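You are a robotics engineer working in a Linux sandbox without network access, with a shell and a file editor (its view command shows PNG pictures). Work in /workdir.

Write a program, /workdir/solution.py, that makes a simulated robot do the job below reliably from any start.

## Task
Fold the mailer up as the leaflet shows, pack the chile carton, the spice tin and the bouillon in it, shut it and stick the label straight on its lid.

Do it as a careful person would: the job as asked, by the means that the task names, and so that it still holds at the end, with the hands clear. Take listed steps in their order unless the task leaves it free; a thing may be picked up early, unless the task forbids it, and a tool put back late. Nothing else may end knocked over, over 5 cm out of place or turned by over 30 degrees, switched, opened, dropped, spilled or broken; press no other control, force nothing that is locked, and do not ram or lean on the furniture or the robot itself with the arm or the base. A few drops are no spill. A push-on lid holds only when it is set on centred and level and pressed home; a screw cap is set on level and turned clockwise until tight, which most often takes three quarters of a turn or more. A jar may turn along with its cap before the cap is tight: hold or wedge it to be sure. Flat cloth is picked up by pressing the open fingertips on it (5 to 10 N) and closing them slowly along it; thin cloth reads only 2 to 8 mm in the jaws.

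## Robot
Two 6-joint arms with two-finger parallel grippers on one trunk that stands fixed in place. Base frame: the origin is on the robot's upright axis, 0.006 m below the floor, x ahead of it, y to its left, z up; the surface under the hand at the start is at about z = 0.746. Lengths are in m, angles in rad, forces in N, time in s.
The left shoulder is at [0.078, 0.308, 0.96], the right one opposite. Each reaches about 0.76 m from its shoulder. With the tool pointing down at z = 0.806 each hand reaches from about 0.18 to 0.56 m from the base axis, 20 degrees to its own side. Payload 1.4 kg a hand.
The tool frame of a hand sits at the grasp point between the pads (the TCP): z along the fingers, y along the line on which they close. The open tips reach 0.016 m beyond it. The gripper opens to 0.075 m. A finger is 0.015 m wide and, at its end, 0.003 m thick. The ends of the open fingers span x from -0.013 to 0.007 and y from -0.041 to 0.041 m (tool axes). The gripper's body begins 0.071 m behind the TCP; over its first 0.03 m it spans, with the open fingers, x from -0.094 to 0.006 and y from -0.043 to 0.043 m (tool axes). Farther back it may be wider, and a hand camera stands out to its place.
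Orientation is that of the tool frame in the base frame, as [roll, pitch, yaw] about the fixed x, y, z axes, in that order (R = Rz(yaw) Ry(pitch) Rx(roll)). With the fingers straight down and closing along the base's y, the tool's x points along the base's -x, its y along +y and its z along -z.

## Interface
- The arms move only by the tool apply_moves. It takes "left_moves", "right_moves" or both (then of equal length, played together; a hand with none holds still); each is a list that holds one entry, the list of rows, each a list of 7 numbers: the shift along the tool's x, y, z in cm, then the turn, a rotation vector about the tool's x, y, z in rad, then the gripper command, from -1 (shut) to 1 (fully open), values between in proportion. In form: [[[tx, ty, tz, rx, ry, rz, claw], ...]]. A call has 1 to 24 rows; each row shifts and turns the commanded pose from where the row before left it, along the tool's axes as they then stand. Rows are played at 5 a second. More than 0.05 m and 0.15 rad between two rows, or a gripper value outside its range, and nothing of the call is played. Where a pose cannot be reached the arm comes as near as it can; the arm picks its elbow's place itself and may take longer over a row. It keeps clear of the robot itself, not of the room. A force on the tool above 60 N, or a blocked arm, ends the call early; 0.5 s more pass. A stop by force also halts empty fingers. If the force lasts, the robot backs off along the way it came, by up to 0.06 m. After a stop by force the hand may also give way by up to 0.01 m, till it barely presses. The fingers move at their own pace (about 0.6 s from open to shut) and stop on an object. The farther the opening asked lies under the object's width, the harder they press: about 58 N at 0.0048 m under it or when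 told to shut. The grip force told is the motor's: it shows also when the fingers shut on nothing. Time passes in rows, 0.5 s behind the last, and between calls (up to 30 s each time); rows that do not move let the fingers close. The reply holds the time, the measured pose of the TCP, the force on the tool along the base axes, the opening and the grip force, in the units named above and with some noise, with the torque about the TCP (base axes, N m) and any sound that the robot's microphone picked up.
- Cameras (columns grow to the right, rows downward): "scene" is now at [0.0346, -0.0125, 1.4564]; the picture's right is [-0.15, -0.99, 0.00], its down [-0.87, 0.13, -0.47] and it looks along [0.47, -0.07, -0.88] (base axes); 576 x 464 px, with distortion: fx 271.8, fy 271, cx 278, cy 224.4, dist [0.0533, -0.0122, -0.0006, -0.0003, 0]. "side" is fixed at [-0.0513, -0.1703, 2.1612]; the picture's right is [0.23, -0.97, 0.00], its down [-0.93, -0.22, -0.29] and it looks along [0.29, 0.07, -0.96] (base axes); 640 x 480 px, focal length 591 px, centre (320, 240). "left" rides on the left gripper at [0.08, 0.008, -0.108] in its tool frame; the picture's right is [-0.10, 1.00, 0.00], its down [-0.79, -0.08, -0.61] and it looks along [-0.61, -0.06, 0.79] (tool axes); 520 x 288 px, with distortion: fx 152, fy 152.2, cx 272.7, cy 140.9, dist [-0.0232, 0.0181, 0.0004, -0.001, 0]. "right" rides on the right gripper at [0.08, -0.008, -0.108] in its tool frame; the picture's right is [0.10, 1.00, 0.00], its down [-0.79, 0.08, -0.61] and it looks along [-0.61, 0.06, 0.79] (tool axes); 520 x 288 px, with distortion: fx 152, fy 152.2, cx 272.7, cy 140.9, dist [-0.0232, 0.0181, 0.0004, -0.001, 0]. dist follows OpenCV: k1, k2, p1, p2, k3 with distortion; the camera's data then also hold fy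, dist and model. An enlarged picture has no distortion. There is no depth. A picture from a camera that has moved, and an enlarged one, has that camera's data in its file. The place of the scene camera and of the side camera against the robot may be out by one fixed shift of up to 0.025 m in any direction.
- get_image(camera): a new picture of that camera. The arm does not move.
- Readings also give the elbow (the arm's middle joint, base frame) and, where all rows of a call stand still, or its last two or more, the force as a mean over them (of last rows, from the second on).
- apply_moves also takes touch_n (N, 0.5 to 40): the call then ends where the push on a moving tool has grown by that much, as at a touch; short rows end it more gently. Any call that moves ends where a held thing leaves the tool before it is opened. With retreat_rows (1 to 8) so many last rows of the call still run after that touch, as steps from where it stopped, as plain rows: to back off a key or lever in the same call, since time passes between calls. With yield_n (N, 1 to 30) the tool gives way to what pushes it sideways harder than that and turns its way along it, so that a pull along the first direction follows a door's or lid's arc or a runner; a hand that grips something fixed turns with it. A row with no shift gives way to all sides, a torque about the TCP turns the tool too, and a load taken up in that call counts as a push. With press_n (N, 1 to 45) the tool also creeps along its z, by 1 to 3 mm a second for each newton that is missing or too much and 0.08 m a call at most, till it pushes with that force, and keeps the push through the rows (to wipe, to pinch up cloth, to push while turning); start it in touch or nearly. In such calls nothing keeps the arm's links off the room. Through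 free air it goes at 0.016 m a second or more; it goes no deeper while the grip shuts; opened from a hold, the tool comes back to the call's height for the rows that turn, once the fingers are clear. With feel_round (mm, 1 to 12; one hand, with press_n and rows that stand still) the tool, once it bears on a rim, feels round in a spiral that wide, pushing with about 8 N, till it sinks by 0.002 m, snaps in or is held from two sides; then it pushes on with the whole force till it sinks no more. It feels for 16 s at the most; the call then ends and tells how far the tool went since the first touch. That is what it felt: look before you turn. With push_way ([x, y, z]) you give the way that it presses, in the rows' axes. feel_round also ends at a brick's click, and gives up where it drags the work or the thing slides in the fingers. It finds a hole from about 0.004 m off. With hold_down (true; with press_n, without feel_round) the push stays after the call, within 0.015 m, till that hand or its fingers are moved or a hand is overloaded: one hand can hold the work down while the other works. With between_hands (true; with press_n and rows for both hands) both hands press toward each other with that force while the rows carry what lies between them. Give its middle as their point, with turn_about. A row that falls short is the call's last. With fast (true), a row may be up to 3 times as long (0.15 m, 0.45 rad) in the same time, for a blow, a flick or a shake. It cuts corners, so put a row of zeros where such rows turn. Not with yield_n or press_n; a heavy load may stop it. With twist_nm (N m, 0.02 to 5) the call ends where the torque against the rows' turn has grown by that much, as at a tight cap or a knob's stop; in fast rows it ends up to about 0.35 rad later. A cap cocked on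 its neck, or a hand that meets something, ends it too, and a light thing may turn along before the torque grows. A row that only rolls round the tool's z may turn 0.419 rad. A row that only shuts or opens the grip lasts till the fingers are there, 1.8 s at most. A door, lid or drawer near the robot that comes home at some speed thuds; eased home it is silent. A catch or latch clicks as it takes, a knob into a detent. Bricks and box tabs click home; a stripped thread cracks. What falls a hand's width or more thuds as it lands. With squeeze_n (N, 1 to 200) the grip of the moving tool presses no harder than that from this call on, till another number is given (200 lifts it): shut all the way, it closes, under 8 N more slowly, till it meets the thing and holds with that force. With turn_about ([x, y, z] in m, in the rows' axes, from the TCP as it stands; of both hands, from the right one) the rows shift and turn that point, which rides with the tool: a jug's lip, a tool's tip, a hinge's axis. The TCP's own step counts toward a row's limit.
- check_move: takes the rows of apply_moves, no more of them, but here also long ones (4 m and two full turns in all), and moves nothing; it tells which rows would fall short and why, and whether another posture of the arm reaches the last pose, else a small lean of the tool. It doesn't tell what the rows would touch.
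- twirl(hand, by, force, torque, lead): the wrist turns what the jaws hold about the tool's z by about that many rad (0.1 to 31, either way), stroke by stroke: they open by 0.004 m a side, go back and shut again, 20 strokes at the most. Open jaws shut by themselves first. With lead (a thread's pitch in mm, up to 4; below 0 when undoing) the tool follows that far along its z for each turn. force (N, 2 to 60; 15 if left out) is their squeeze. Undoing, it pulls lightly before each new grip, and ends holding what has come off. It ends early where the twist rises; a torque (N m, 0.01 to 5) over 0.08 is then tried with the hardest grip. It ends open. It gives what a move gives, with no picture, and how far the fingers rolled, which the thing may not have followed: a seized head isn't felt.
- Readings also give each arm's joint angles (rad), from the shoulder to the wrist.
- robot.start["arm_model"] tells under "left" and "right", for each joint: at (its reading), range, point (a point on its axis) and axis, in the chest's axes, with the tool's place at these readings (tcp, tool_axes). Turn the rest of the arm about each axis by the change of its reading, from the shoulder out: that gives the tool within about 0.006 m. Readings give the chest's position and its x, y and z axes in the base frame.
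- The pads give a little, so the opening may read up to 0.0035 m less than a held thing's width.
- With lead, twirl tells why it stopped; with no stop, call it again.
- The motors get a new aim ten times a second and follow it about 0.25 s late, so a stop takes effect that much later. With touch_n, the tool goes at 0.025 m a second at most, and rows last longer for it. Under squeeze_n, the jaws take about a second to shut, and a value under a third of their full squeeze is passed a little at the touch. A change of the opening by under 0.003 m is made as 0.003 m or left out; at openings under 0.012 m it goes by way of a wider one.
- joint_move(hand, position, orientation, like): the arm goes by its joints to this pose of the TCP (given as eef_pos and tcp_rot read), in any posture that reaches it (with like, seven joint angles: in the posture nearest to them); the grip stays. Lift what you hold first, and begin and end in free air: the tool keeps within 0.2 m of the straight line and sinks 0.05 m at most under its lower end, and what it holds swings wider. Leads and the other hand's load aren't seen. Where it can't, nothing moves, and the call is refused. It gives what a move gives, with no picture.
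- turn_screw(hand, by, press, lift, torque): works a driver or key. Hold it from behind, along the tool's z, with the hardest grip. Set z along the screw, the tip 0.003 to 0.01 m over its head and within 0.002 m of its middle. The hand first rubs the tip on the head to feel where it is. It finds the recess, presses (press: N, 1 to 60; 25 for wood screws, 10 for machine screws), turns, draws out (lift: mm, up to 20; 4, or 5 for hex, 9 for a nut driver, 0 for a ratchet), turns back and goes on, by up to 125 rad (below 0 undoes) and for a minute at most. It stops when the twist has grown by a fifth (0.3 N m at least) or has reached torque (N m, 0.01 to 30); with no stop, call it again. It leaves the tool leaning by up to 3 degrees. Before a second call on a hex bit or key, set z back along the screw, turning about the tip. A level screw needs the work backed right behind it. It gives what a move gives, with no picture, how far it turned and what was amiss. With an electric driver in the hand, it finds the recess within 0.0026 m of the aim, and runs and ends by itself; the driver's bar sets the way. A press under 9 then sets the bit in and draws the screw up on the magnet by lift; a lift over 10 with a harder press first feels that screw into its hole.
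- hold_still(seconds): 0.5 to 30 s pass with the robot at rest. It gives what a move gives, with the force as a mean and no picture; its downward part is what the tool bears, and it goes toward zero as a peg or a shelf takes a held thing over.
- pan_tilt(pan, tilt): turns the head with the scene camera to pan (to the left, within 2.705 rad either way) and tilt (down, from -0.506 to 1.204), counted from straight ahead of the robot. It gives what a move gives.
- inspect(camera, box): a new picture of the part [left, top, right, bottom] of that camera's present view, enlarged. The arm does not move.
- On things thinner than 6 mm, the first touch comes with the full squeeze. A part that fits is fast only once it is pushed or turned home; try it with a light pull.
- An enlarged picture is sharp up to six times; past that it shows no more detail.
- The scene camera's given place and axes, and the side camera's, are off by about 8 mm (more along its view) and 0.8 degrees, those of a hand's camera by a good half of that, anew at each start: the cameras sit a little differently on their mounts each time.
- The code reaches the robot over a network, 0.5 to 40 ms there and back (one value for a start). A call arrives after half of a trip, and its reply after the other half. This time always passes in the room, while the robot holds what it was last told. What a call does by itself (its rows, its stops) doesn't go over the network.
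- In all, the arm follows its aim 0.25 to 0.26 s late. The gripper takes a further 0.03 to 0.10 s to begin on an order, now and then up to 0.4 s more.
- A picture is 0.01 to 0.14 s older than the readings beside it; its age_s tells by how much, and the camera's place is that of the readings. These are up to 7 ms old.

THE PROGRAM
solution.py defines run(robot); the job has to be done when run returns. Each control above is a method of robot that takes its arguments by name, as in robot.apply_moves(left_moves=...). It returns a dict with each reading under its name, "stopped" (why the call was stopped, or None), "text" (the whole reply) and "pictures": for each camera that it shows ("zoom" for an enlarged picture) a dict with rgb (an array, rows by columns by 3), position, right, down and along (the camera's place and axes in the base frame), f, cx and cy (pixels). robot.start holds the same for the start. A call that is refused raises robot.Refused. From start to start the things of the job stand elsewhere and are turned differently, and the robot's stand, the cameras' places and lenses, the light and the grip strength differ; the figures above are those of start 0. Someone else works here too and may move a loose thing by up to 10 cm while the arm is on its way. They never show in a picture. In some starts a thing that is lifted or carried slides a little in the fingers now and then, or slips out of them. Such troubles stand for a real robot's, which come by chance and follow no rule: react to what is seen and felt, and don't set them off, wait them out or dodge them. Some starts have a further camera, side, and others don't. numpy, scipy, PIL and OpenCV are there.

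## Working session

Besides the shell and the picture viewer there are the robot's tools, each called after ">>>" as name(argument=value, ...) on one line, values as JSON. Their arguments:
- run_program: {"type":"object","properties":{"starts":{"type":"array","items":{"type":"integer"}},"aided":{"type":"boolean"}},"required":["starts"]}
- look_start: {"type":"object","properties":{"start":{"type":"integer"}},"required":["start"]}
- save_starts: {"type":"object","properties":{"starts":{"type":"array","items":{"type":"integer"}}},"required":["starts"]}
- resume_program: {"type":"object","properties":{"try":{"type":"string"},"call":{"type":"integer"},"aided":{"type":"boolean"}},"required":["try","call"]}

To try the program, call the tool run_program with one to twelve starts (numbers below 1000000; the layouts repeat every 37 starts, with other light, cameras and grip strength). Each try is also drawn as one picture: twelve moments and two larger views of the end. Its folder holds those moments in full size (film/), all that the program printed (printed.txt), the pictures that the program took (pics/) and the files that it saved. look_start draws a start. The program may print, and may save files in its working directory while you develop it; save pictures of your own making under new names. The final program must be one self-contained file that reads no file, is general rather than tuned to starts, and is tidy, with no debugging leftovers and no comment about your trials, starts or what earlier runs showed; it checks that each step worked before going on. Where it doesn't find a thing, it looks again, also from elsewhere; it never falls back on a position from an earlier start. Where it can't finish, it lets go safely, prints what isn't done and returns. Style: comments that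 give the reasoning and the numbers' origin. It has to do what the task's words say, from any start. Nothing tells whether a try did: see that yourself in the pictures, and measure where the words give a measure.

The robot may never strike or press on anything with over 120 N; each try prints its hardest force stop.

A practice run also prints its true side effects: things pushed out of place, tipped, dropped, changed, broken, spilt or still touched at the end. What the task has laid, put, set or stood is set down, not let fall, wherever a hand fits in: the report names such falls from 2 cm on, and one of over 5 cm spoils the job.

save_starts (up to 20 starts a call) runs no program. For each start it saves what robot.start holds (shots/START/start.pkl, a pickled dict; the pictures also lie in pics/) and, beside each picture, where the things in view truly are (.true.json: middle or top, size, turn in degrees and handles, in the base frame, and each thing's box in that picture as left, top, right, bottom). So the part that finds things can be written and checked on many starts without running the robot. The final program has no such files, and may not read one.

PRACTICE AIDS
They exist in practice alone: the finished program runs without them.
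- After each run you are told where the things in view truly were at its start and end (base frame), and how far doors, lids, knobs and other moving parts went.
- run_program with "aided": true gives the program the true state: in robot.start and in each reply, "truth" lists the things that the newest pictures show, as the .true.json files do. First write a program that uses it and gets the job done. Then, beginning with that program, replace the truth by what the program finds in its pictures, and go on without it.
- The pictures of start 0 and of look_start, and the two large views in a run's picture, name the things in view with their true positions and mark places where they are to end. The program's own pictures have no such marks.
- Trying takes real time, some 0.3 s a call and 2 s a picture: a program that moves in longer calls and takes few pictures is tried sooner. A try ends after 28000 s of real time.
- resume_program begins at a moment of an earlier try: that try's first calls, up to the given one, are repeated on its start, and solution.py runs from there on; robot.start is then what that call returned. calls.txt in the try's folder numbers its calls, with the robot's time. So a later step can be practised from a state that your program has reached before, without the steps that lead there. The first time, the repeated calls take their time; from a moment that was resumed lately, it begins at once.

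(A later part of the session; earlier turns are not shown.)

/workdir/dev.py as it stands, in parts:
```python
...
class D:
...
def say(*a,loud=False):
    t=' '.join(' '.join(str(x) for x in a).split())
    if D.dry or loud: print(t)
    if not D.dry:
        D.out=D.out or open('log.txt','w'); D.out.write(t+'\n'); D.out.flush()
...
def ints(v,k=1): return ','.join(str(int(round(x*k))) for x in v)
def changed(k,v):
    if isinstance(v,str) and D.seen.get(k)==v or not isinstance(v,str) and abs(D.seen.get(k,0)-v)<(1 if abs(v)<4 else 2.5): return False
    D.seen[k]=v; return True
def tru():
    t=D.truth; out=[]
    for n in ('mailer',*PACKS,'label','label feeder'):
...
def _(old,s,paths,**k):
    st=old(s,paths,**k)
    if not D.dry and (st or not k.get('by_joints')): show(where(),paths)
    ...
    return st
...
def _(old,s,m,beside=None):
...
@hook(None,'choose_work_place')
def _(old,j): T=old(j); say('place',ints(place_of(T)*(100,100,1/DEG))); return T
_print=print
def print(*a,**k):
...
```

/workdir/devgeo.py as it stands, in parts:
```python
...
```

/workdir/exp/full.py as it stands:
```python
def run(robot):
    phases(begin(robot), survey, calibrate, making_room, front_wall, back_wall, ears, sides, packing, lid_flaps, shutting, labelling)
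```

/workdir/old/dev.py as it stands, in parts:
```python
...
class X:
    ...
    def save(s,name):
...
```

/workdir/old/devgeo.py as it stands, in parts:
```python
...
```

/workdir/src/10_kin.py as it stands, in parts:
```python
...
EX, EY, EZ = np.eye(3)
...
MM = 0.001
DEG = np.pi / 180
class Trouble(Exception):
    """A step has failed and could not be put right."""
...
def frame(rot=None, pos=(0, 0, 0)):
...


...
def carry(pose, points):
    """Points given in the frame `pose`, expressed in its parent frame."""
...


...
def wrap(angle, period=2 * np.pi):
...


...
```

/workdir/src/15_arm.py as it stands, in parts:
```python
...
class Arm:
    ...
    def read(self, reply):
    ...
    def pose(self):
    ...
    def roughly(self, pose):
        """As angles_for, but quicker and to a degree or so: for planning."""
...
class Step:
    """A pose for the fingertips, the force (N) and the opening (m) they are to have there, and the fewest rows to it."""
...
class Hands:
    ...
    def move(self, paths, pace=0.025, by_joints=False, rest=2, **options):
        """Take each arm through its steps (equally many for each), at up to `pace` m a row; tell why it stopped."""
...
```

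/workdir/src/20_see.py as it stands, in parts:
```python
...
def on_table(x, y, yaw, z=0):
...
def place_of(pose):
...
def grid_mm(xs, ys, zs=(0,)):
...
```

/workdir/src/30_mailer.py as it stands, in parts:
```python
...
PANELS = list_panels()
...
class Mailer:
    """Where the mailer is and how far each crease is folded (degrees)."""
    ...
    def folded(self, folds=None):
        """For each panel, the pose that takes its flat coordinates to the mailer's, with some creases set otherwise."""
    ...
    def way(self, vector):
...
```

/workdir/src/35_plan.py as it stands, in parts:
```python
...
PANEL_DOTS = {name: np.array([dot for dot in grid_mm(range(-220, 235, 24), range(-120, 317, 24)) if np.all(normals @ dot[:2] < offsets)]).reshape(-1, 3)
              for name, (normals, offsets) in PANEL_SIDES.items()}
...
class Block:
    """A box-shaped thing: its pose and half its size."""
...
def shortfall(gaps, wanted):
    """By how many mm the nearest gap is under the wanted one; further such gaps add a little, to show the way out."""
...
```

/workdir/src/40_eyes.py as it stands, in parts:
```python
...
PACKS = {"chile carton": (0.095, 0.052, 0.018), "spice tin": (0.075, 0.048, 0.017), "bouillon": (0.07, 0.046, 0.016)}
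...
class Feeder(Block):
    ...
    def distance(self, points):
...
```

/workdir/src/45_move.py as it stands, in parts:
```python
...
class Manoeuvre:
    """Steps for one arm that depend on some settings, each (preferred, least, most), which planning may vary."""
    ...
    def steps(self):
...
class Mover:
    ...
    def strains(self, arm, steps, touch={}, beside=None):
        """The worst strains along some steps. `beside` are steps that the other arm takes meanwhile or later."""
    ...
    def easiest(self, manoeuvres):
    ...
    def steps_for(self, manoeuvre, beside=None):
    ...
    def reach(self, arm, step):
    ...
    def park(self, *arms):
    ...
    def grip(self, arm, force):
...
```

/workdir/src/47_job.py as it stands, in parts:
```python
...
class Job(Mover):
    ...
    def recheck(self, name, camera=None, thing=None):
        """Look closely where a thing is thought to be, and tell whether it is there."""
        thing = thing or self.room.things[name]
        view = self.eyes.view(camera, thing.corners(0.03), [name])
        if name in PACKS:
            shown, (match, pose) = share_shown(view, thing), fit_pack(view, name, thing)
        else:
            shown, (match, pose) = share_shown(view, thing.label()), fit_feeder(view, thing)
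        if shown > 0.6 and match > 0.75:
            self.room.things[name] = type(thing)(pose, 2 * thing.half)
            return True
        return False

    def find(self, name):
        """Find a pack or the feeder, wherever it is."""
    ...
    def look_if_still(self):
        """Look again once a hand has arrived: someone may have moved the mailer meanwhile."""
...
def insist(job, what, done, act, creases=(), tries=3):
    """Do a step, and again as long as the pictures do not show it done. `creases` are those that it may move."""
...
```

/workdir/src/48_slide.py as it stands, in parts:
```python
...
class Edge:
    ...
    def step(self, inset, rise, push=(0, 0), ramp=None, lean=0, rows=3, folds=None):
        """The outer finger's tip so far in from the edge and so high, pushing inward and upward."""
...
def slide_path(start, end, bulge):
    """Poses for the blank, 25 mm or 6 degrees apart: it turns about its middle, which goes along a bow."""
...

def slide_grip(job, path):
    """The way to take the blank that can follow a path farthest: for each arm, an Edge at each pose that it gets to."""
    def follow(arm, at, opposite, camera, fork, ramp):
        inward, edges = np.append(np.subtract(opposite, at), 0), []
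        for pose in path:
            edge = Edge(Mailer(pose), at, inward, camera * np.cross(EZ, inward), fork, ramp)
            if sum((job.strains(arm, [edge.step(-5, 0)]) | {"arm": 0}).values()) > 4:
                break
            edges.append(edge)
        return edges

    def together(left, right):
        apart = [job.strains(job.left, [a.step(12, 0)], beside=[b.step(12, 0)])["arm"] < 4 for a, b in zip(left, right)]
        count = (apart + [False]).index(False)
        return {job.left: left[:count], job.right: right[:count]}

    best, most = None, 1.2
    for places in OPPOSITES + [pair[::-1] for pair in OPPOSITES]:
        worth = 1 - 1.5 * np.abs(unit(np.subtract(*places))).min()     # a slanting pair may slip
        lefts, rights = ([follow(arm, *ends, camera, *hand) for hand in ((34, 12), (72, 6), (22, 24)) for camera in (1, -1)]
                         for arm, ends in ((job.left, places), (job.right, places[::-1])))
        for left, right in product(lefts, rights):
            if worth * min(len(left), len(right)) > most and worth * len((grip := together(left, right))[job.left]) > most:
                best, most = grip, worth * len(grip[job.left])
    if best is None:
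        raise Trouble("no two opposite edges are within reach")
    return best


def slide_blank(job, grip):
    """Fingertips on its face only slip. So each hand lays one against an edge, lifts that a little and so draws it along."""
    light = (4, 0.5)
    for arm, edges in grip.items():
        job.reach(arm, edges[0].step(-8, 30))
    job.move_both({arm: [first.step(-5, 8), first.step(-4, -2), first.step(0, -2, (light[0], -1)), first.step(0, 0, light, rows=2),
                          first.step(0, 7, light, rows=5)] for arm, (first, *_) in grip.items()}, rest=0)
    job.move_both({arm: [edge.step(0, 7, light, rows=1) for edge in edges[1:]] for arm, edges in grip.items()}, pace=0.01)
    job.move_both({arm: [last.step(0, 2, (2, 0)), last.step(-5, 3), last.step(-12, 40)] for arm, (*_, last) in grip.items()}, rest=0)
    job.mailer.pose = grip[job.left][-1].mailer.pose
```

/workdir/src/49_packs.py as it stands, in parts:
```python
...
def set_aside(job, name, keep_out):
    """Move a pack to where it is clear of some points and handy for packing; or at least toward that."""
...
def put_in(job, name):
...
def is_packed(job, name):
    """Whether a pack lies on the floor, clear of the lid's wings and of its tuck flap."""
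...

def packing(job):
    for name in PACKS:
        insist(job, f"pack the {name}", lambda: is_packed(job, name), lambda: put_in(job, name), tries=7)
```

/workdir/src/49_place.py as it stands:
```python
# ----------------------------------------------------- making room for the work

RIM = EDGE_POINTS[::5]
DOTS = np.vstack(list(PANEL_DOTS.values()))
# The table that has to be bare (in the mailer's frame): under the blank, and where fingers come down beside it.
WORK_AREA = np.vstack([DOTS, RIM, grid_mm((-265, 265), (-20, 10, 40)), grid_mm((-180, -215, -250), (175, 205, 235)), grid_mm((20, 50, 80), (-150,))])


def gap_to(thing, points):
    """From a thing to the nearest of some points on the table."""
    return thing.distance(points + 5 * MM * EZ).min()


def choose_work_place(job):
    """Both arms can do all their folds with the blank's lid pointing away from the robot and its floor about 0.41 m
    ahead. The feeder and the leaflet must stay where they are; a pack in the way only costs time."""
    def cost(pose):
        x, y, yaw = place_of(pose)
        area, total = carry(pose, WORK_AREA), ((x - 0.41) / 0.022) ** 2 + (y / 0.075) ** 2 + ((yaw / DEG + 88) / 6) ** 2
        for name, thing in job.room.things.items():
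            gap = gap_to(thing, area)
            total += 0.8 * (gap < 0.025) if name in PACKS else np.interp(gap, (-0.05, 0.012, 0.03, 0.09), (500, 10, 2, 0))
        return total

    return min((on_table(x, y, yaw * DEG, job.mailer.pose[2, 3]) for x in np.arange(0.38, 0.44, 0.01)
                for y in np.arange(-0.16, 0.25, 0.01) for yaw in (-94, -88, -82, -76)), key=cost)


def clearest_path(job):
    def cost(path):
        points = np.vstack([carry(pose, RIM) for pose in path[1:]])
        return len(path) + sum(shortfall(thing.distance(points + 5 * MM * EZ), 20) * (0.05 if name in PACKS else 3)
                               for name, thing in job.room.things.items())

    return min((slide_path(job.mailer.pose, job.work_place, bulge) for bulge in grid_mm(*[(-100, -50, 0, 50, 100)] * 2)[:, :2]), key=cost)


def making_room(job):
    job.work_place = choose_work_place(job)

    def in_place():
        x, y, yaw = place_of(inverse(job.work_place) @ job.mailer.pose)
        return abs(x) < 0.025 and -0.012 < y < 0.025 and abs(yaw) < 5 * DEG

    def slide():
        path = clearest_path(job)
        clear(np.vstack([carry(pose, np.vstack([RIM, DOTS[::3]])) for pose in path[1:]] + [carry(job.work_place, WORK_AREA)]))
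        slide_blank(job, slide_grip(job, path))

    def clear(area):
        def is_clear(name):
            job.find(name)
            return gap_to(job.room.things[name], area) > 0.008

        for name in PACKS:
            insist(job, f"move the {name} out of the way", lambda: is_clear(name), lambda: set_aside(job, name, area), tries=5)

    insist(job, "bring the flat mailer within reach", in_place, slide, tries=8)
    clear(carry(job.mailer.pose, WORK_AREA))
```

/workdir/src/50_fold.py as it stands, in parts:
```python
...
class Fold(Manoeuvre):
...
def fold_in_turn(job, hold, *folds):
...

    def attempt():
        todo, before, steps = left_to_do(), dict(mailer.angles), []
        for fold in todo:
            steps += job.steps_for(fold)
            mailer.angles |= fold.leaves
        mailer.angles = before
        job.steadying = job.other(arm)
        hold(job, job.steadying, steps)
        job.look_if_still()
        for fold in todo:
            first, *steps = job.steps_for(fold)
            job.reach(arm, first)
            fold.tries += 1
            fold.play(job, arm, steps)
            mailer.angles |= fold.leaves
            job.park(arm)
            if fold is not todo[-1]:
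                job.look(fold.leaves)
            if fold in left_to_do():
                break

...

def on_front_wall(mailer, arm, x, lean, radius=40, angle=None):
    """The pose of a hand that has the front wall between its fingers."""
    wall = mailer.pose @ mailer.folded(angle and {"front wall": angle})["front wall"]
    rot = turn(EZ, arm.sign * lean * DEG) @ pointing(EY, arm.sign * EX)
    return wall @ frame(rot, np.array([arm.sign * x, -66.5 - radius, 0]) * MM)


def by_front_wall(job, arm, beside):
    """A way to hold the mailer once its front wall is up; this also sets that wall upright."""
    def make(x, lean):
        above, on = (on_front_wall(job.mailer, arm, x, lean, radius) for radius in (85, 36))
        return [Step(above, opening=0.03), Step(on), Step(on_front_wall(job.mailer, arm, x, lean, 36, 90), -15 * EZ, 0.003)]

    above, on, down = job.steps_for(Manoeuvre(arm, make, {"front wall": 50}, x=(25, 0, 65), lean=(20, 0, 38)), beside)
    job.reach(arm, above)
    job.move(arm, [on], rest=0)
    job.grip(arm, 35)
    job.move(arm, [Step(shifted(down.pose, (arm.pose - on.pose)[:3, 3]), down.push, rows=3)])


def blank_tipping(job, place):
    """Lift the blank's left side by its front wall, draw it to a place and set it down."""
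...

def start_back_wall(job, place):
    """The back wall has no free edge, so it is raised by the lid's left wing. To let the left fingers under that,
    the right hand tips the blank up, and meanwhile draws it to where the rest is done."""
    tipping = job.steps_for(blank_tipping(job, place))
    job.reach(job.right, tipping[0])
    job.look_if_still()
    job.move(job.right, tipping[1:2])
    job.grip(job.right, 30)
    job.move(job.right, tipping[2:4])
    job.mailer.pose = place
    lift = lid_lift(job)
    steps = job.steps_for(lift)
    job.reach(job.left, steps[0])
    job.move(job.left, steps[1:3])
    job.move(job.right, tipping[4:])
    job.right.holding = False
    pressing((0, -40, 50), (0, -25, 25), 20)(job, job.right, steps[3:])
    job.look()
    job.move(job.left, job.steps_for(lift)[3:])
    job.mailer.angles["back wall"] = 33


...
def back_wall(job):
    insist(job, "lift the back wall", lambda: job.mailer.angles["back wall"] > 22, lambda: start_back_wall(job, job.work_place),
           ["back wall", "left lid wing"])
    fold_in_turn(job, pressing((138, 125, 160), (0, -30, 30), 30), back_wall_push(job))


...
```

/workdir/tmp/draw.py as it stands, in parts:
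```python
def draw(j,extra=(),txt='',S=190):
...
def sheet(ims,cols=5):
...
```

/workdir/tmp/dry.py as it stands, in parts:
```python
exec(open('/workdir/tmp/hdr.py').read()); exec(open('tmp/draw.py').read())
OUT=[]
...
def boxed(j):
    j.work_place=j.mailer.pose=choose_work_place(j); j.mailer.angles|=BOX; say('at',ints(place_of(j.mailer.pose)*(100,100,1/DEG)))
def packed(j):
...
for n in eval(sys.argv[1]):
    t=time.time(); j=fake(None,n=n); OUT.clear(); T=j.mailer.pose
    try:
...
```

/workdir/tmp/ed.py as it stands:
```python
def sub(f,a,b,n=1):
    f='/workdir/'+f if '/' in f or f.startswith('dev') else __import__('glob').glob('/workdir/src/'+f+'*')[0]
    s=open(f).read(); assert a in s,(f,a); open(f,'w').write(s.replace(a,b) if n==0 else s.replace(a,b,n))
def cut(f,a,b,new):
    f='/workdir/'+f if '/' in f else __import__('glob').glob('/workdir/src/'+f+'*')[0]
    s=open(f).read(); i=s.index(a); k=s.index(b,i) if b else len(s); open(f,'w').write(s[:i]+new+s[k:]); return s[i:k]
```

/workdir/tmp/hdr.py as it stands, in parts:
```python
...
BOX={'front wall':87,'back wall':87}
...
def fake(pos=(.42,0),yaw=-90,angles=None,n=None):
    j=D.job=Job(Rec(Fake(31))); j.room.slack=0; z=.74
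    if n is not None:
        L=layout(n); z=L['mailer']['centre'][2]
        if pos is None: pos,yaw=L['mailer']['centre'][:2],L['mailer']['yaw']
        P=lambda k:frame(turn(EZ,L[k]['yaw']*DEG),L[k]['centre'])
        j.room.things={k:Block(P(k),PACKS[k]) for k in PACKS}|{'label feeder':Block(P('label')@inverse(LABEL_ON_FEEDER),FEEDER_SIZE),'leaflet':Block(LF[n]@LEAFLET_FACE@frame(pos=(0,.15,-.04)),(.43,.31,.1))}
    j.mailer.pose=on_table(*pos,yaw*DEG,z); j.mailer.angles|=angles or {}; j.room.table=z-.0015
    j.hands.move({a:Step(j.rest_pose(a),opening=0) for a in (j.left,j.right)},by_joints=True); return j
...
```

```bash
cd /workdir && python3 - <<'E'
exec(open('tmp/ed.py').read())
sub('50','{"front wall": 50}, x=(25, 0, 65)','{"front wall": 50, "lid": 0}, x=(25, 0, 65)')
ofw=cut('50','def on_front_wall','def by_front_wall','')
open('src/49_place.py','w').write('''# ----------------------------------------------------- making room for the work

PANEL_MARKS = {name: np.vstack([PANEL_DOTS[name][::2], *(np.linspace(a, b, int(np.linalg.norm(b - a) / 0.02) + 1, endpoint=False)
                                                         for a, b in zip(panel[3], np.roll(panel[3], 1, axis=0)))])
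               for name, panel in PANELS.items()}
# Where fingers come down beside the blank to raise a wall.
LANDINGS = {"front wall": grid_mm((20, 50, 80), (-150,)), "back wall": grid_mm((-180, -215, -250), (175, 205, 235)),
            "left outer wall": grid_mm((-265,), (-20, 10, 40)), "right outer wall": grid_mm((265,), (-20, 10, 40))}


def footprint(mailer):
    return np.vstack([carry(mailer.folded()[name], marks) for name, marks in PANEL_MARKS.items()]) * (1, 1, 0)


def work_area(mailer):
    """The table that has to be bare, in the mailer's frame."""
    return np.vstack([footprint(mailer), *(spots for name, spots in LANDINGS.items() if mailer.angles[name] < 70)])


def gap_to(thing, points):
    """From a thing to the nearest of some points on the table."""
    return min(thing.distance(points + up * EZ).min() for up in (5 * MM, 0.07))


def awkwardness(job, pose, area):
    """Both arms can do all their folds with the lid pointing away from the robot and the floor about 0.41 m ahead.
    The feeder and the leaflet must stay where they are; a pack in the way only costs time."""
    x, y, yaw = place_of(pose)
    total = ((x - 0.412) / 0.022) ** 2 + (y / 0.075) ** 2 + (wrap(yaw / DEG + 88, 360) / 6) ** 2
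    for name, thing in job.room.things.items():
        gap = gap_to(thing, carry(pose, area))
        total += 0.8 * (gap < 0.025) if name in PACKS else np.interp(gap, (-0.05, 0.012, 0.03, 0.09), (500, 10, 2, 0))
    return total


def choose_work_place(job, area):
    return min((on_table(x, y, yaw * DEG, job.mailer.pose[2, 3]) for x in np.arange(0.38, 0.435, 0.01)
                for y in np.arange(-0.15, 0.25, 0.015) for yaw in (-94, -88, -82, -76)), key=lambda pose: awkwardness(job, pose, area))


def clear_paths(job):
    """Ways to the work place, the clearest first."""
    def cost(path):
        points = np.vstack([carry(pose, marks) for pose in path[1:]])
        return len(path) + sum(shortfall(thing.distance(points), 20) * (0.05 if name in PACKS else 3) for name, thing in job.room.things.items())

    marks = footprint(job.mailer) + 5 * MM * EZ
    return sorted((slide_path(job.mailer.pose, job.work_place, bulge) for bulge in grid_mm(*[(-100, -50, 0, 50, 100)] * 2)[:, :2]), key=cost)


def can_follow(job, path):
    while len(path) > 1 and (grip := slide_grip(job, path, ignored=PACKS)):
        path = path[len(grip[job.left]) - 1:]
    return len(path) == 1


'''+ofw+'''def drag(job, path):
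    """Once the front wall is up, it is the mailer's handle."""
    def dragging(arm):
        def make(x, lean):
            def at(pose, radius=38):
                return on_front_wall(Mailer(pose, job.mailer.angles), arm, x, lean, radius)

            return [Step(at(path[0], 85), opening=0.03), Step(at(path[0])), *(Step(at(pose), opening=0) for pose in path[::-2][::-1]),
                    Step(at(path[-1]), opening=0.03, rows=5), Step(at(path[-1], 85))]

        return Manoeuvre(arm, make, {"front wall": 50}, x=(15, 0, 60), lean=(15, 0, 38))

    manoeuvre = job.easiest(dragging(arm) for arm in (job.left, job.right))[1]
    arm, (above, on, *steps) = manoeuvre.arm, manoeuvre.steps()
    job.reach(arm, above)
    job.look_if_still()
    job.move(arm, [on], rest=0)
    job.grip(arm, 35)
    job.move(arm, steps, pace=0.012)
    arm.holding, job.mailer.pose = False, path[-1]


def making_room(job):
    """See where the things are now, bring the mailer to a good place, and move the packs out of the way."""
    def bring():
        flat, paths = job.mailer.angles["front wall"] < 60, clear_paths(job)
        path = next((path for path in paths[:15] if flat and can_follow(job, path)), paths[0])
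        clear(np.vstack([carry(pose, footprint(job.mailer)) for pose in path[1:]] + [carry(job.work_place, area)]))
        if flat:
            slide_blank(job, slide_grip(job, path))
        else:
            drag(job, path)

    def clear(points):
        def is_clear(name):
            job.update(name)
            return gap_to(job.room.things[name], points) > 0.008

        for name in PACKS:
            if name in job.room.things and gap_to(job.room.things[name], points) < 0.008:
                insist(job, f"move the {name} out of the way", lambda: is_clear(name), lambda: set_aside(job, name, points), tries=5)

    for name in sorted(job.room.things.keys() - {"leaflet"}):
        job.update(name)
    area = work_area(job.mailer)
    job.work_place = choose_work_place(job, area)
    insist(job, "bring the mailer within reach", lambda: awkwardness(job, job.mailer.pose, area) < awkwardness(job, job.work_place, area) + 1.7,
           bring, tries=8)
    clear(carry(job.mailer.pose, area))


''')
sub('48','''def slide_grip(job, path):
    """The way to take the blank that can follow a path farthest: for each arm, an Edge at each pose that it gets to."""''','''def slide_grip(job, path, ignored=()):
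    """The way to take the blank that can follow a path farthest: for each arm, an Edge at each pose that it gets to; or None."""''')
sub('48','''            if sum((job.strains(arm, [edge.step(-5, 0)]) | {"arm": 0}).values()) > 4:''','''            step = edge.step(-5, 0)
            if arm.roughly(step.pose)[1] < 0.09 or sum((job.strains(arm, [step]) | dict.fromkeys(["arm", *ignored], 0)).values()) > 4:''')
sub('48','''    if best is None:
        raise Trouble("no two opposite edges are within reach")
''','')
sub('48','''    light = (4, 0.5)
''','''    if grip is None:
        raise Trouble("no two opposite edges are within reach")
    light = (4, 0.5)
''')
sub('47','''and tell whether it is there."""''','''and tell whether it is there; None if that place is hidden."""''')
sub('47','''            return True
        return False
''','''        return bool(match > 0.75) if shown > 0.6 else None

    def update(self, name):
        if self.recheck(name) is False:
            self.find(name)
            self.park(self.left, self.right)
''')
sub('50','''    def attempt():
        todo,''','''    def attempt():
        making_room(job)
        todo,''')
sub('50','''def start_back_wall(job, place):''','''def start_back_wall(job):''')
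sub('50','''    tipping = job.steps_for(blank_tipping(job, place))''','''    making_room(job)
    tipping = job.steps_for(blank_tipping(job, job.work_place))''')
sub('50',"    job.mailer.pose = place\n","    job.mailer.pose, job.steadying = job.work_place, job.right\n")
sub('50',"""lambda: start_back_wall(job, job.work_place),
           [""","lambda: start_back_wall(job), [")
sub('src/49_packs.py','''def packing(job):
    for name in PACKS:
        insist(job, f"pack the {name}", lambda: is_packed(job, name), lambda: put_in(job, name), tries=7)
''','''def packing(job):
    making_room(job)
    for name in PACKS:
        insist(job, f"pack the {name}", lambda: is_packed(job, name), lambda: put_in(job, name), tries=7)
    for name in PACKS:
        del job.room.things[name]
''')
sub('dev.py',"def _(old,j): T=old(j); say('place',ints(place_of(T)*(100,100,1/DEG))); return T","def _(old,*a): T=old(*a); t=ints(place_of(T)*(100,100,1/DEG)); changed('place',t) and say('place',t); return T")
sub('tmp/dry.py',"j.work_place=j.mailer.pose=choose_work_place(j); j.mailer.angles|=BOX;","j.mailer.angles|=BOX; j.work_place=j.mailer.pose=choose_work_place(j,work_area(j.mailer));")
sub('tmp/hdr.py',"'label feeder':Block(","'label feeder':Feeder(")
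sub('tmp/dry.py',"OUT.clear();","OUT.clear(); D.seen.clear();")
E
grep -c "WORK_AREA\|RIM" tmp/draw.py
time W=200 ./dry "[10,12,15,32,34,21,25,33,8,20]" "[making_room]"
```

```text
0
8 place 41,16,-88; aside c 51,46; aside s 35,47; slide -162,86 > 33,14,-89; slide -235,-12 > 41,16,-88 7s
10 place 41,1,-88; aside c 34,32; aside s 62,35; FAIL that is out of reach @making_room/bring/slide_blank/move_both 8s
12 place 38,18,-88; aside c 27,55; aside s 49,55; FAIL no two opposite edges are within reach @making_room/bring/slide_blank 17s
15 place 41,6,-88; slide -130,125 > 43,11,-54; slide -235,12 > 41,6,-88 13s
20 place 41,9,-88; aside b 42,51; slide -162,86 > 41,9,-88 3s
21 place 41,0,-88; FAIL there is no free place for the chile carton @making_room/bring/clear/set_aside 4s
25 place 41,18,-88; aside c 53,47; slide -162,86 > 37,17,-83; slide -235,-12 > 41,18,-88 5s
32 place 41,0,-88; aside c 62,35; slide -146,205 > 29,-1,-97; slide -162,86 > 41,0,-88 8s
33 place 42,24,-76; aside c 27,59; aside s 40,58; slide -162,86 > 33,28,-79; slide -235,12 > 40,25,-77 12s
34 place 41,9,-88; aside s 42,43; FAIL no two opposite edges are within reach @making_room/bring/slide_blank 19s
real	0m53.929s
user	1m37.962s
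sys	0m0.161s
```

```bash
cd /workdir && cat > tmp/q.py <<'E'
exec(open('/workdir/tmp/hdr.py').read()); exec(open('tmp/draw.py').read())
ims=[]
for n in (10,12,34,21,33):
    j=fake(None,n=n); W=choose_work_place(j,work_area(j.mailer)); ims.append(draw(j,[(W,(255,0,0))],str(n),230)); print(n,ints(place_of(j.mailer.pose)*(100,100,1/DEG)))
sheet(ims,5)
E
python3 tmp/q.py | grep -v place; python3 - <<'E'
from PIL import Image
a=Image.open('/workdir/tmp/a.png'); W=a.size[0]//5; o=Image.new('RGB',(a.size[0],a.size[1]+W*3//4)); o.paste(a,(0,0))
import glob
for i,n in enumerate((10,12,34,21,33)):
    f=(glob.glob(f'/workdir/shots/{n}/pics/*side.png')+glob.glob(f'/workdir/shots/{n}/pics/*scene.png'))[0]; o.paste(Image.open(f).resize((W,W*3//4)),(i*W,a.size[1]))
o.save('/workdir/tmp/a.png'); print(o.size)
E
```

```text
10 48,0,151
12 44,19,134
34 27,0,-124
21 47,-18,-35
33 26,11,-87
(1610, 448)
```

View /workdir/tmp/a.png

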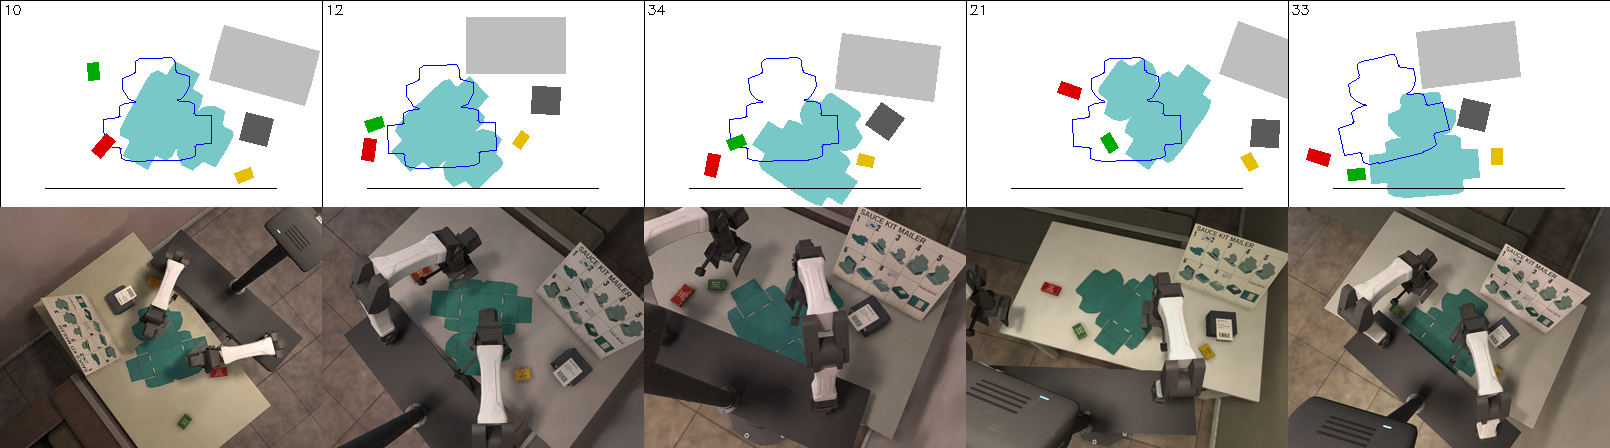

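```bash
cd /workdir && ./mk exp/full.py
```

```text
(no output)
```

>>> run_program(starts=[0,3,27,31], aided=true)

```text
start 0: the program ran to its end; ended at 840 s after 419 calls; force stops 1, the hardest at 80 N; side effects: none; picture: runs/057_start0/film.png
truly, at the start (base frame, m): mailer middle [0.345, -0.064, 0.748], turned -79.0 degrees; chile carton middle [0.682, 0.144, 0.755], turned -46.0 degrees; mailer inside top [0.349, -0.063, 0.749], turned -79.0 degrees; spice tin middle [0.432, 0.316, 0.755], turned 124.0 degrees; bouillon middle [0.214, -0.443, 0.754], turned -178.0 degrees; label middle [0.462, -0.351, 0.821], turned -117.0 degrees; mailer right outer wall middle [0.371, -0.197, 0.748], turned to 0.0 degrees (shut 90.0, open 0.0); mailer right wall top middle [0.378, -0.231, 0.748], turned to 0.0 degrees (shut 90.0, open 0.0); mailer right front ear middle [0.275, -0.21, 0.748], turned to -0.0 degrees (shut 90.0, open 0.0); mailer right inner wall middle [0.385, -0.265, 0.748], turned to 0.0 degrees (shut 90.0, open 0.0); mailer right back ear middle [0.465, -0.173, 0.748], turned to 0.0 degrees (shut 90.0, open 0.0); mailer front wall middle [0.249, -0.083, 0.748], turned to 0.0 degrees (shut 90.0, open 0.0); label feeder middle [0.491, -0.367, 0.784], turned -117.0 degrees; mailer back wall middle [0.441, -0.045, 0.748], turned to -0.0 degrees (shut 90.0, open 0.0); mailer right lid wing middle [0.56, -0.14, 0.748], turned to 0.0 degrees (shut 90.0, open 0.0); mailer lid middle [0.536, -0.027, 0.748], turned to -0.0 degrees (shut 90.0, open 0.0)
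truly, at the end (base frame, m): mailer middle [0.397, 0.025, 0.748], turned -92.0 degrees; chile carton middle [0.602, 0.392, 0.755], turned 9.0 degrees; mailer inside top [0.401, 0.025, 0.749], turned -92.0 degrees; spice tin middle [0.322, 0.366, 0.755], turned -166.0 degrees; bouillon middle [0.214, -0.443, 0.754], turned -178.0 degrees; label middle [0.462, -0.351, 0.821], turned -117.0 degrees; mailer left inner wall middle [0.404, 0.229, 0.748], turned to -0.1 degrees (shut 90.0, open 0.0); label feeder middle [0.491, -0.367, 0.784], turned -117.0 degrees; mailer left wall top middle [0.403, 0.195, 0.748], turned to 0.1 degrees (shut 90.0, open 0.0); mailer left lid wing middle [0.464, 0.137, 0.877], turned to 18.1 degrees (shut 90.0, open 0.0); mailer left front ear middle [0.364, 0.123, 0.778], turned to 95.5 degrees (shut 90.0, open 0.0); mailer left outer wall middle [0.402, 0.16, 0.748], turned to 0.4 degrees (shut 90.0, open 0.0); mailer right lid wing middle [0.462, -0.093, 0.877], turned to 1.2 degrees (shut 90.0, open 0.0); mailer left back ear middle [0.438, 0.125, 0.779], turned to 87.9 degrees (shut 90.0, open 0.0); mailer right wall top middle [0.393, -0.075, 0.811], turned to 84.9 degrees (shut 90.0, open 0.0); mailer right front ear middle [0.357, -0.074, 0.778], turned to 89.6 degrees (shut 90.0, open 0.0)
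truly, parts that move: mailer right outer wall turns from 90 (shut) to 0 (open) degrees: 0 at the start, -0.1 to 93.8 on the way, 89.6 at the end; mailer right wall top turns from 90 (shut) to 0 (open) degrees: 0 at the start, 0 to 94.7 on the way, 84.9 at the end; mailer right front ear turns from 90 (shut) to 0 (open) degrees: -0 at the start, -13.5 to 159.8 on the way, 89.6 at the end; mailer right inner wall turns from 90 (shut) to 0 (open) degrees: 0 at the start, 0 to 110.5 on the way, 94.4 at the end; mailer right back ear turns from 90 (shut) to 0 (open) degrees: 0 at the start, -18.4 to 143.2 on the way, 89.6 at the end; mailer front wall turns from 90 (shut) to 0 (open) degrees: 0 at the start, 0 to 141.3 on the way, 90.1 at the end; mailer back wall turns from 90 (shut) to 0 (open) degrees: -0 at the start, -0 to 102.9 on the way, 88.3 at the end; mailer right lid wing turns from 90 (shut) to 0 (open) degrees: 0 at the start, 0 to 1.3 on the way, 1.2 at the end

start 3: the program ran to its end; ended at 363 s after 212 calls; force stops 0; side effects: none; picture: runs/057_start3/film.png
truly, at the start (base frame, m): mailer middle [0.264, -0.157, 0.743], turned -106.0 degrees; chile carton middle [0.394, 0.353, 0.751], turned 133.0 degrees; mailer inside top [0.268, -0.158, 0.745], turned -106.0 degrees; spice tin middle [0.463, 0.015, 0.75], turned 75.0 degrees; bouillon middle [0.232, -0.517, 0.75], turned -138.0 degrees; label middle [0.369, -0.452, 0.817], turned -81.0 degrees; mailer right outer wall middle [0.226, -0.286, 0.743], turned to 0.0 degrees (shut 90.0, open 0.0); mailer right back ear middle [0.321, -0.308, 0.743], turned to 0.0 degrees (shut 90.0, open 0.0); mailer right wall top middle [0.217, -0.32, 0.743], turned to 0.0 degrees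 (shut 90.0, open 0.0); mailer right inner wall middle [0.207, -0.352, 0.743], turned to 0.0 degrees (shut 90.0, open 0.0); mailer right front ear middle [0.135, -0.254, 0.743], turned to -0.0 degrees (shut 90.0, open 0.0); mailer back wall middle [0.359, -0.184, 0.743], turned to -0.0 degrees (shut 90.0, open 0.0); label feeder middle [0.402, -0.447, 0.779], turned -81.0 degrees; mailer right lid wing middle [0.42, -0.323, 0.743], turned to 0.0 degrees (shut 90.0, open 0.0); mailer front wall middle [0.171, -0.129, 0.743], turned to 0.0 degrees (shut 90.0, open 0.0); mailer lid middle [0.451, -0.212, 0.743], turned to -0.0 degrees (shut 90.0, open 0.0)
truly, at the end (base frame, m): mailer middle [0.217, -0.215, 0.743], turned -95.0 degrees; chile carton middle [0.394, 0.353, 0.751], turned 133.0 degrees; mailer inside top [0.221, -0.215, 0.745], turned -95.0 degrees; spice tin middle [0.523, 0.262, 0.75], turned 175.0 degrees; bouillon middle [0.232, -0.517, 0.75], turned -138.0 degrees; label middle [0.369, -0.452, 0.817], turned -81.0 degrees; mailer right back ear middle [0.302, -0.353, 0.743], turned to 0.1 degrees (shut 90.0, open 0.0); label feeder middle [0.402, -0.447, 0.779], turned -81.0 degrees; mailer right lid wing middle [0.403, -0.347, 0.743], turned to 0.0 degrees (shut 90.0, open 0.0); mailer right outer wall middle [0.206, -0.349, 0.743], turned to 0.3 degrees (shut 90.0, open 0.0); mailer right wall top middle [0.203, -0.384, 0.744], turned to 0.0 degrees (shut 90.0, open 0.0); mailer right inner wall middle [0.2, -0.418, 0.744], turned to 0.0 degrees (shut 90.0, open 0.0); mailer back wall middle [0.315, -0.223, 0.743], turned to 0.0 degrees (shut 90.0, open 0.0); mailer lid middle [0.411, -0.232, 0.743], turned to -0.0 degrees (shut 90.0, open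 0.0); mailer tuck flap middle [0.504, -0.24, 0.743], turned to 0.0 degrees (shut 90.0, open 0.0); mailer front wall middle [0.12, -0.206, 0.743], turned to -0.0 degrees (shut 90.0, open 0.0)
truly, parts that move: mailer right outer wall turns from 90 (shut) to 0 (open) degrees: 0 at the start, 0 to 0.3 on the way, 0.3 at the end; mailer right back ear turns from 90 (shut) to 0 (open) degrees: 0 at the start, 0 to 0.1 on the way, 0.1 at the end; mailer right wall top turns from 90 (shut) to 0 (open) degrees: 0 at the start, 0 to 0 on the way, 0 at the end; mailer right inner wall turns from 90 (shut) to 0 (open) degrees: 0 at the start, 0 to 0 on the way, 0 at the end; mailer right front ear turns from 90 (shut) to 0 (open) degrees: -0 at the start, -0 to 0.2 on the way, 0.2 at the end; mailer back wall turns from 90 (shut) to 0 (open) degrees: -0 at the start, -0 to -0 on the way, 0 at the end; mailer right lid wing turns from 90 (shut) to 0 (open) degrees: 0 at the start, 0 to 0 on the way, 0 at the end; mailer front wall turns from 90 (shut) to 0 (open) degrees: 0 at the start, 0 to 0 on the way, -0 at the end

start 27: the program ran to its end; ended at 813 s after 382 calls; force stops 0; side effects: none; picture: runs/057_start27/film.png
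truly, at the start (base frame, m): mailer middle [0.272, 0.034, 0.74], turned -79.0 degrees; chile carton middle [0.382, 0.287, 0.747], turned -136.0 degrees; mailer inside top [0.276, 0.035, 0.741], turned -79.0 degrees; spice tin middle [0.254, 0.35, 0.747], turned -120.0 degrees; bouillon middle [0.306, -0.375, 0.746], turned 141.0 degrees; label middle [0.497, -0.35, 0.813], turned -113.0 degrees; mailer left back ear middle [0.343, 0.18, 0.74], turned to 0.0 degrees (shut 90.0, open 0.0); mailer back wall middle [0.369, 0.053, 0.74], turned to -0.0 degrees (shut 90.0, open 0.0); mailer left outer wall middle [0.247, 0.167, 0.74], turned to 0.0 degrees (shut 90.0, open 0.0); mailer right wall top middle [0.304, -0.133, 0.74], turned to 0.0 degrees (shut 90.0, open 0.0); mailer right inner wall middle [0.31, -0.166, 0.74], turned to 0.0 degrees (shut 90.0, open 0.0); mailer right outer wall middle [0.297, -0.098, 0.74], turned to 0.0 degrees (shut 90.0, open 0.0); mailer left wall top middle [0.241, 0.201, 0.74], turned to 0.0 degrees (shut 90.0, open 0.0); mailer right front ear middle [0.201, -0.111, 0.74], turned to -0.0 degrees (shut 90.0, open 0.0); mailer left lid wing middle [0.443, 0.184, 0.74], turned to 0.0 degrees (shut 90.0, open 0.0); mailer left inner wall middle [0.234, 0.235, 0.74], turned to 0.0 degrees (shut 90.0, open 0.0)
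truly, at the end (base frame, m): mailer middle [0.399, 0.022, 0.74], turned -94.0 degrees; chile carton middle [0.525, 0.362, 0.747], turned -6.0 degrees; mailer inside top [0.403, 0.022, 0.741], turned -94.0 degrees; spice tin middle [0.254, 0.35, 0.747], turned -120.0 degrees; bouillon middle [0.306, -0.375, 0.746], turned 141.0 degrees; label middle [0.497, -0.35, 0.813], turned -113.0 degrees; mailer left inner wall middle [0.414, 0.226, 0.74], turned to -0.0 degrees (shut 90.0, open 0.0); mailer left lid wing middle [0.471, 0.132, 0.869], turned to 13.2 degrees (shut 90.0, open 0.0); mailer left wall top middle [0.411, 0.192, 0.74], turned to -0.0 degrees (shut 90.0, open 0.0); label feeder middle [0.527, -0.363, 0.776], turned -113.0 degrees; mailer left front ear middle [0.369, 0.122, 0.77], turned to 96.0 degrees (shut 90.0, open 0.0); mailer left outer wall middle [0.409, 0.157, 0.74], turned to 0.3 degrees (shut 90.0, open 0.0); mailer left back ear middle [0.443, 0.119, 0.771], turned to 89.9 degrees (shut 90.0, open 0.0); mailer right lid wing middle [0.459, -0.098, 0.869], turned to 0.7 degrees (shut 90.0, open 0.0); mailer right wall top middle [0.391, -0.078, 0.803], turned to 88.7 degrees (shut 90.0, open 0.0); mailer right front ear middle [0.355, -0.075, 0.77], turned to 89.6 degrees (shut 90.0, open 0.0)
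truly, parts that move: mailer left back ear turns from 90 (shut) to 0 (open) degrees: 0 at the start, -15.7 to 157.3 on the way, 89.9 at the end; mailer back wall turns from 90 (shut) to 0 (open) degrees: -0 at the start, -0 to 104.5 on the way, 88.6 at the end; mailer left outer wall turns from 90 (shut) to 0 (open) degrees: 0 at the start, 0 to 0.6 on the way, 0.3 at the end; mailer right wall top turns from 90 (shut) to 0 (open) degrees: 0 at the start, 0 to 98.4 on the way, 88.7 at the end; mailer right inner wall turns from 90 (shut) to 0 (open) degrees: 0 at the start, 0 to 108.1 on the way, 90.6 at the end; mailer right outer wall turns from 90 (shut) to 0 (open) degrees: 0 at the start, -0.1 to 93.1 on the way, 89.6 at the end; mailer left wall top turns from 90 (shut) to 0 (open) degrees: 0 at the start, 0 to 0 on the way, -0 at the end; mailer right front ear turns from 90 (shut) to 0 (open) degrees: -0 at the start, -14.9 to 162.6 on the way, 89.6 at the end

start 31: the program ran to its end; ended at 892 s after 413 calls; force stops 0; side effects: none; picture: runs/057_start31/film.png
truly, at the start (base frame, m): mailer middle [0.431, -0.006, 0.738], turned -78.0 degrees; chile carton middle [0.421, 0.431, 0.745], turned -58.0 degrees; mailer inside top [0.435, -0.005, 0.739], turned -78.0 degrees; spice tin middle [0.374, 0.313, 0.745], turned -20.0 degrees; bouillon middle [0.228, -0.37, 0.744], turned -90.0 degrees; label middle [0.389, -0.405, 0.811], turned -94.0 degrees; mailer right front ear middle [0.362, -0.152, 0.738], turned to -0.0 degrees (shut 90.0, open 0.0); mailer right outer wall middle [0.458, -0.138, 0.738], turned to 0.0 degrees (shut 90.0, open 0.0); mailer right wall top middle [0.465, -0.172, 0.738], turned to 0.0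 degrees (shut 90.0, open 0.0); mailer right inner wall middle [0.472, -0.206, 0.738], turned to 0.0 degrees (shut 90.0, open 0.0); mailer front wall middle [0.335, -0.025, 0.738], turned to 0.0 degrees (shut 90.0, open 0.0); mailer left front ear middle [0.31, 0.102, 0.738], turned to -0.0 degrees (shut 90.0, open 0.0); mailer left wall top middle [0.397, 0.161, 0.738], turned to 0.0 degrees (shut 90.0, open 0.0); mailer left inner wall middle [0.39, 0.194, 0.738], turned to 0.0 degrees (shut 90.0, open 0.0); mailer left outer wall middle [0.404, 0.126, 0.738], turned to 0.0 degrees (shut 90.0, open 0.0); mailer right back ear middle [0.552, -0.114, 0.738], turned to 0.0 degrees (shut 90.0, open 0.0)
truly, at the end (base frame, m): mailer middle [0.412, 0.035, 0.738], turned -88.0 degrees; chile carton middle [0.421, 0.431, 0.745], turned -58.0 degrees; mailer inside top [0.416, 0.035, 0.739], turned -88.0 degrees; spice tin middle [0.295, 0.5, 0.745], turned 43.0 degrees; bouillon middle [0.228, -0.37, 0.744], turned -90.0 degrees; label middle [0.389, -0.405, 0.811], turned -94.0 degrees; label feeder middle [0.422, -0.408, 0.774], turned -94.0 degrees; mailer left inner wall middle [0.407, 0.239, 0.74], turned to 0.9 degrees (shut 90.0, open 0.0); mailer left lid wing middle [0.474, 0.152, 0.868], turned to 12.2 degrees (shut 90.0, open 0.0); mailer left wall top middle [0.408, 0.205, 0.738], turned to 0.8 degrees (shut 90.0, open 0.0); mailer left front ear middle [0.373, 0.133, 0.768], turned to 92.4 degrees (shut 90.0, open 0.0); mailer left outer wall middle [0.408, 0.17, 0.738], turned to 0.4 degrees (shut 90.0, open 0.0); mailer left back ear middle [0.447, 0.136, 0.769], turned to 89.7 degrees (shut 90.0, open 0.0); mailer tuck flap middle [0.484, 0.037, 0.959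], turned to 0.7 degrees (shut 90.0, open 0.0); mailer lid middle [0.482, 0.037, 0.866], turned to 0.3 degrees (shut 90.0, open 0.0); mailer right lid wing middle [0.485, -0.078, 0.867], turned to 0.9 degrees (shut 90.0, open 0.0)
truly, parts that move: mailer right front ear turns from 90 (shut) to 0 (open) degrees: -0 at the start, -20.7 to 163.8 on the way, 89.6 at the end; mailer right outer wall turns from 90 (shut) to 0 (open) degrees: 0 at the start, -0.1 to 92.7 on the way, 89.6 at the end; mailer right wall top turns from 90 (shut) to 0 (open) degrees: 0 at the start, 0 to 99.2 on the way, 86.3 at the end; mailer right inner wall turns from 90 (shut) to 0 (open) degrees: 0 at the start, 0 to 111.7 on the way, 93 at the end; mailer front wall turns from 90 (shut) to 0 (open) degrees: 0 at the start, 0 to 143.8 on the way, 91 at the end; mailer left front ear turns from 90 (shut) to 0 (open) degrees: -0 at the start, -20.7 to 161.2 on the way, 92.4 at the end; mailer left wall top turns from 90 (shut) to 0 (open) degrees: 0 at the start, 0 to 1.3 on the way, 0.8 at the end; mailer left inner wall turns from 90 (shut) to 0 (open) degrees: 0 at the start, 0 to 1.1 on the way, 0.9 at the end
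```

```bash
cd /workdir; ./sm
```

```text
## runs/057_start0: [survey 8];[calibrate 110];place 41,6,-88;>> move the chile carton out of the way: the chile carton has moved.;[making_room 168];[front_wall 191];[back_wall 236];[ears 278];!! 322 roll_and_lock stopped in row 2 (right hand): the force on the tool passed its limit at 80 N (the readings are from after th;>> fold the back wall and the right inner wall: stopped in row 2 (right hand): the force on the tool passed its limit at 80 N (the;place 41,0,-88;!! 344 squeeze heard: click, click;FAIL Trouble('could not fold the back wall and the right inner wall') phases:2500 sides:2129 fold_in_turn:1827 insist:1313;
## runs/057_start27: [survey 8];[calibrate 99];place 41,7,-88;[making_room 130];place 40,6,-88;[front_wall 153];[back_wall 198];place 41,6,-88;[ears 241];!! 271 play the left forearm leant on something, up to 4 N;!! 283 squeeze heard: click, click;place 41,0,-88;FAIL Trouble('could not fold the back wall and the right inner wall') phases:2500 sides:2129 fold_in_turn:1827 insist:1313;
## runs/057_start3: [survey 8];[calibrate 104];place 41,-2,-88;>> bring the mailer within reach: something is in the right hand's way.;FAIL Trouble('could not bring the mailer within reach') phases:2500 making_room:1742 insist:1313;
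## runs/057_start31: [survey 8];[calibrate 102];place 41,6,-88;[making_room 133];[front_wall 156];[back_wall 200];place 41,3,-88;[ears 275];!! 305 play the left forearm leant on something, up to 6 N;place 41,0,-88;!! 338 squeeze heard: click, click;FAIL Trouble('could not fold the back wall and the right inner wall') phases:2500 sides:2129 fold_in_turn:1827 insist:1313;
```

```bash
cd /workdir; ./lg 27 268 312 | grep -v "insist\|recheck" | cut -c1-120; ./lg 27 330 | grep "look" | cut -c1-100 | head -3
```

```text
268 by_front_wall l-26,-68,33 e-1,-3,-3 f-2,-1,17 w2.4/32 | F91 lid0.7
269 look 0.98 F91-12 Ro49-2 Ri3+4
!! 271 play the left forearm leant on something, up to 4 N
272 play r74,155,249 e0,-2,0 f0,-5,-1 | B85
274 look 0.97 F90-10 Ro49-3 Ri3+5
276 roll_and_lock r89,-6,13 e-1,2,3 f2,-2,4 | Ro90 Rt98 Ri54
277 squeeze r100,-6,12 e-4,6,6 f0,1,-7 w15.3/48 | MAI410,29,741/-91/1 Rfe90 Rt74 Ri98
278 squeeze r100,-6,12 e-1,6,9 f6,-3,-6 w8.7/55 | MAI410,29,742/-91/1 Ri106
279 squeeze r100,-6,12 e3,-3,0 f-1,2,24 w8.4/54 | MAI409,29,740/-92/0
280 squeeze r100,-6,12 e3,-4,0 f-1,1,24 w8.7/34 |
281 squeeze r100,-6,12 e3,-4,0 f0,0,24 w9.0/22 |
282 squeeze r100,-6,12 e3,-4,-1 f0,1,23 w9.0/17 |
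!! 283 squeeze heard: click, click
283 squeeze r100,-6,12 e3,-3,-2 f0,0,23 w9.3/12 | B88 Rt81 Ri100
284 roll_and_lock r100,-6,90 e2,1,-4 f1,0,-1 |
288 look 0.97 0.2,1.6/0.5 F91-6 Rfe90+4 Ri179-70
place 41,0,-88
294 by_front_wall l-31,-70,36 e-3,-8,-8 f1,1,1 |
295 by_front_wall l-31,-70,36 e2,-3,-6 f0,0,1 w2.4/33 | MAI407,27,745/-93/4
296 by_front_wall l-30,-69,30 e-2,-4,-3 f-1,-1,16 w2.4/33 | MAI407,27,740/-93/0
297 look 0.99 Rfe90+4 Ri179-70
300 roll_and_lock r89,-6,13 e5,-6,-8 f-1,0,1 |
301 squeeze r100,-6,12 e0,-3,-4 f-7,2,-7 w9.0/54 | MAI407,27,741/-92/1
302 squeeze r100,-6,12 e2,-10,-11 f3,-2,25 w8.4/54 | MAI407,27,740/-92/0
303 squeeze r100,-6,12 e3,-10,-11 f2,-2,25 w8.7/33 | Rt83
304 squeeze r100,-6,12 e3,-10,-11 f2,-2,25 w8.7/23 | Ri97
305 squeeze r100,-6,12 e3,-10,-11 f2,-2,25 w9.0/17 |
306 squeeze r100,-6,12 e4,-11,-11 f2,-2,25 w9.0/12 |
307 roll_and_lock r100,-6,90 e5,1,-1 f0,0,-1 |
311 look 0.98 Ri179-72
334 look 0.98 Ri179-72
343 look 0.99 0.3,1.6/0.2 Ri179-72
357 look 0.98 Ri179-74
```

```bash
cd /workdir && ./lg 3 104 150 | grep -v "recheck" | cut -c1-140 | grep "slide\|>>\|MAI\|look" | head -14
```

```text
128 slide_blank l-146,86,11 e21,1,0 f0,0,-2 r146,86,11 e-17,6,11 f-1,0,0 | MAI256,-173,743/-107/0
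130 slide_blank l-350,144,11 e23,10,7 f0,-4,0 r-73,238,11 e-22,-8,8 f2,-4,1 |
131 slide_blank l-361,140,44 e1,0,-5 f1,1,-1 r-62,242,44 e-3,-2,-2 f-1,0,-1 |
136 look 0.36 -163.7,102.2/21.0
141 slide_blank l-146,86,11 e6,-7,-4 f-2,-1,-2 r127,86,11 e5,-1,8 f5,-3,6 w72.2/3 | MAI250,-179,743/-105/0 Lbe1.4
143 slide_blank l-369,144,11 e23,8,7 f0,-5,1 r-112,234,11 e-24,-7,7 f3,-4,1 | MAI247,-182,743/-104/0
144 slide_blank l-380,140,44 e2,-1,-4 f0,0,-1 r-100,238,44 e-2,-3,-4 f0,-1,-1 |
149 look 0.33 -169.6,118.7/17.6
```

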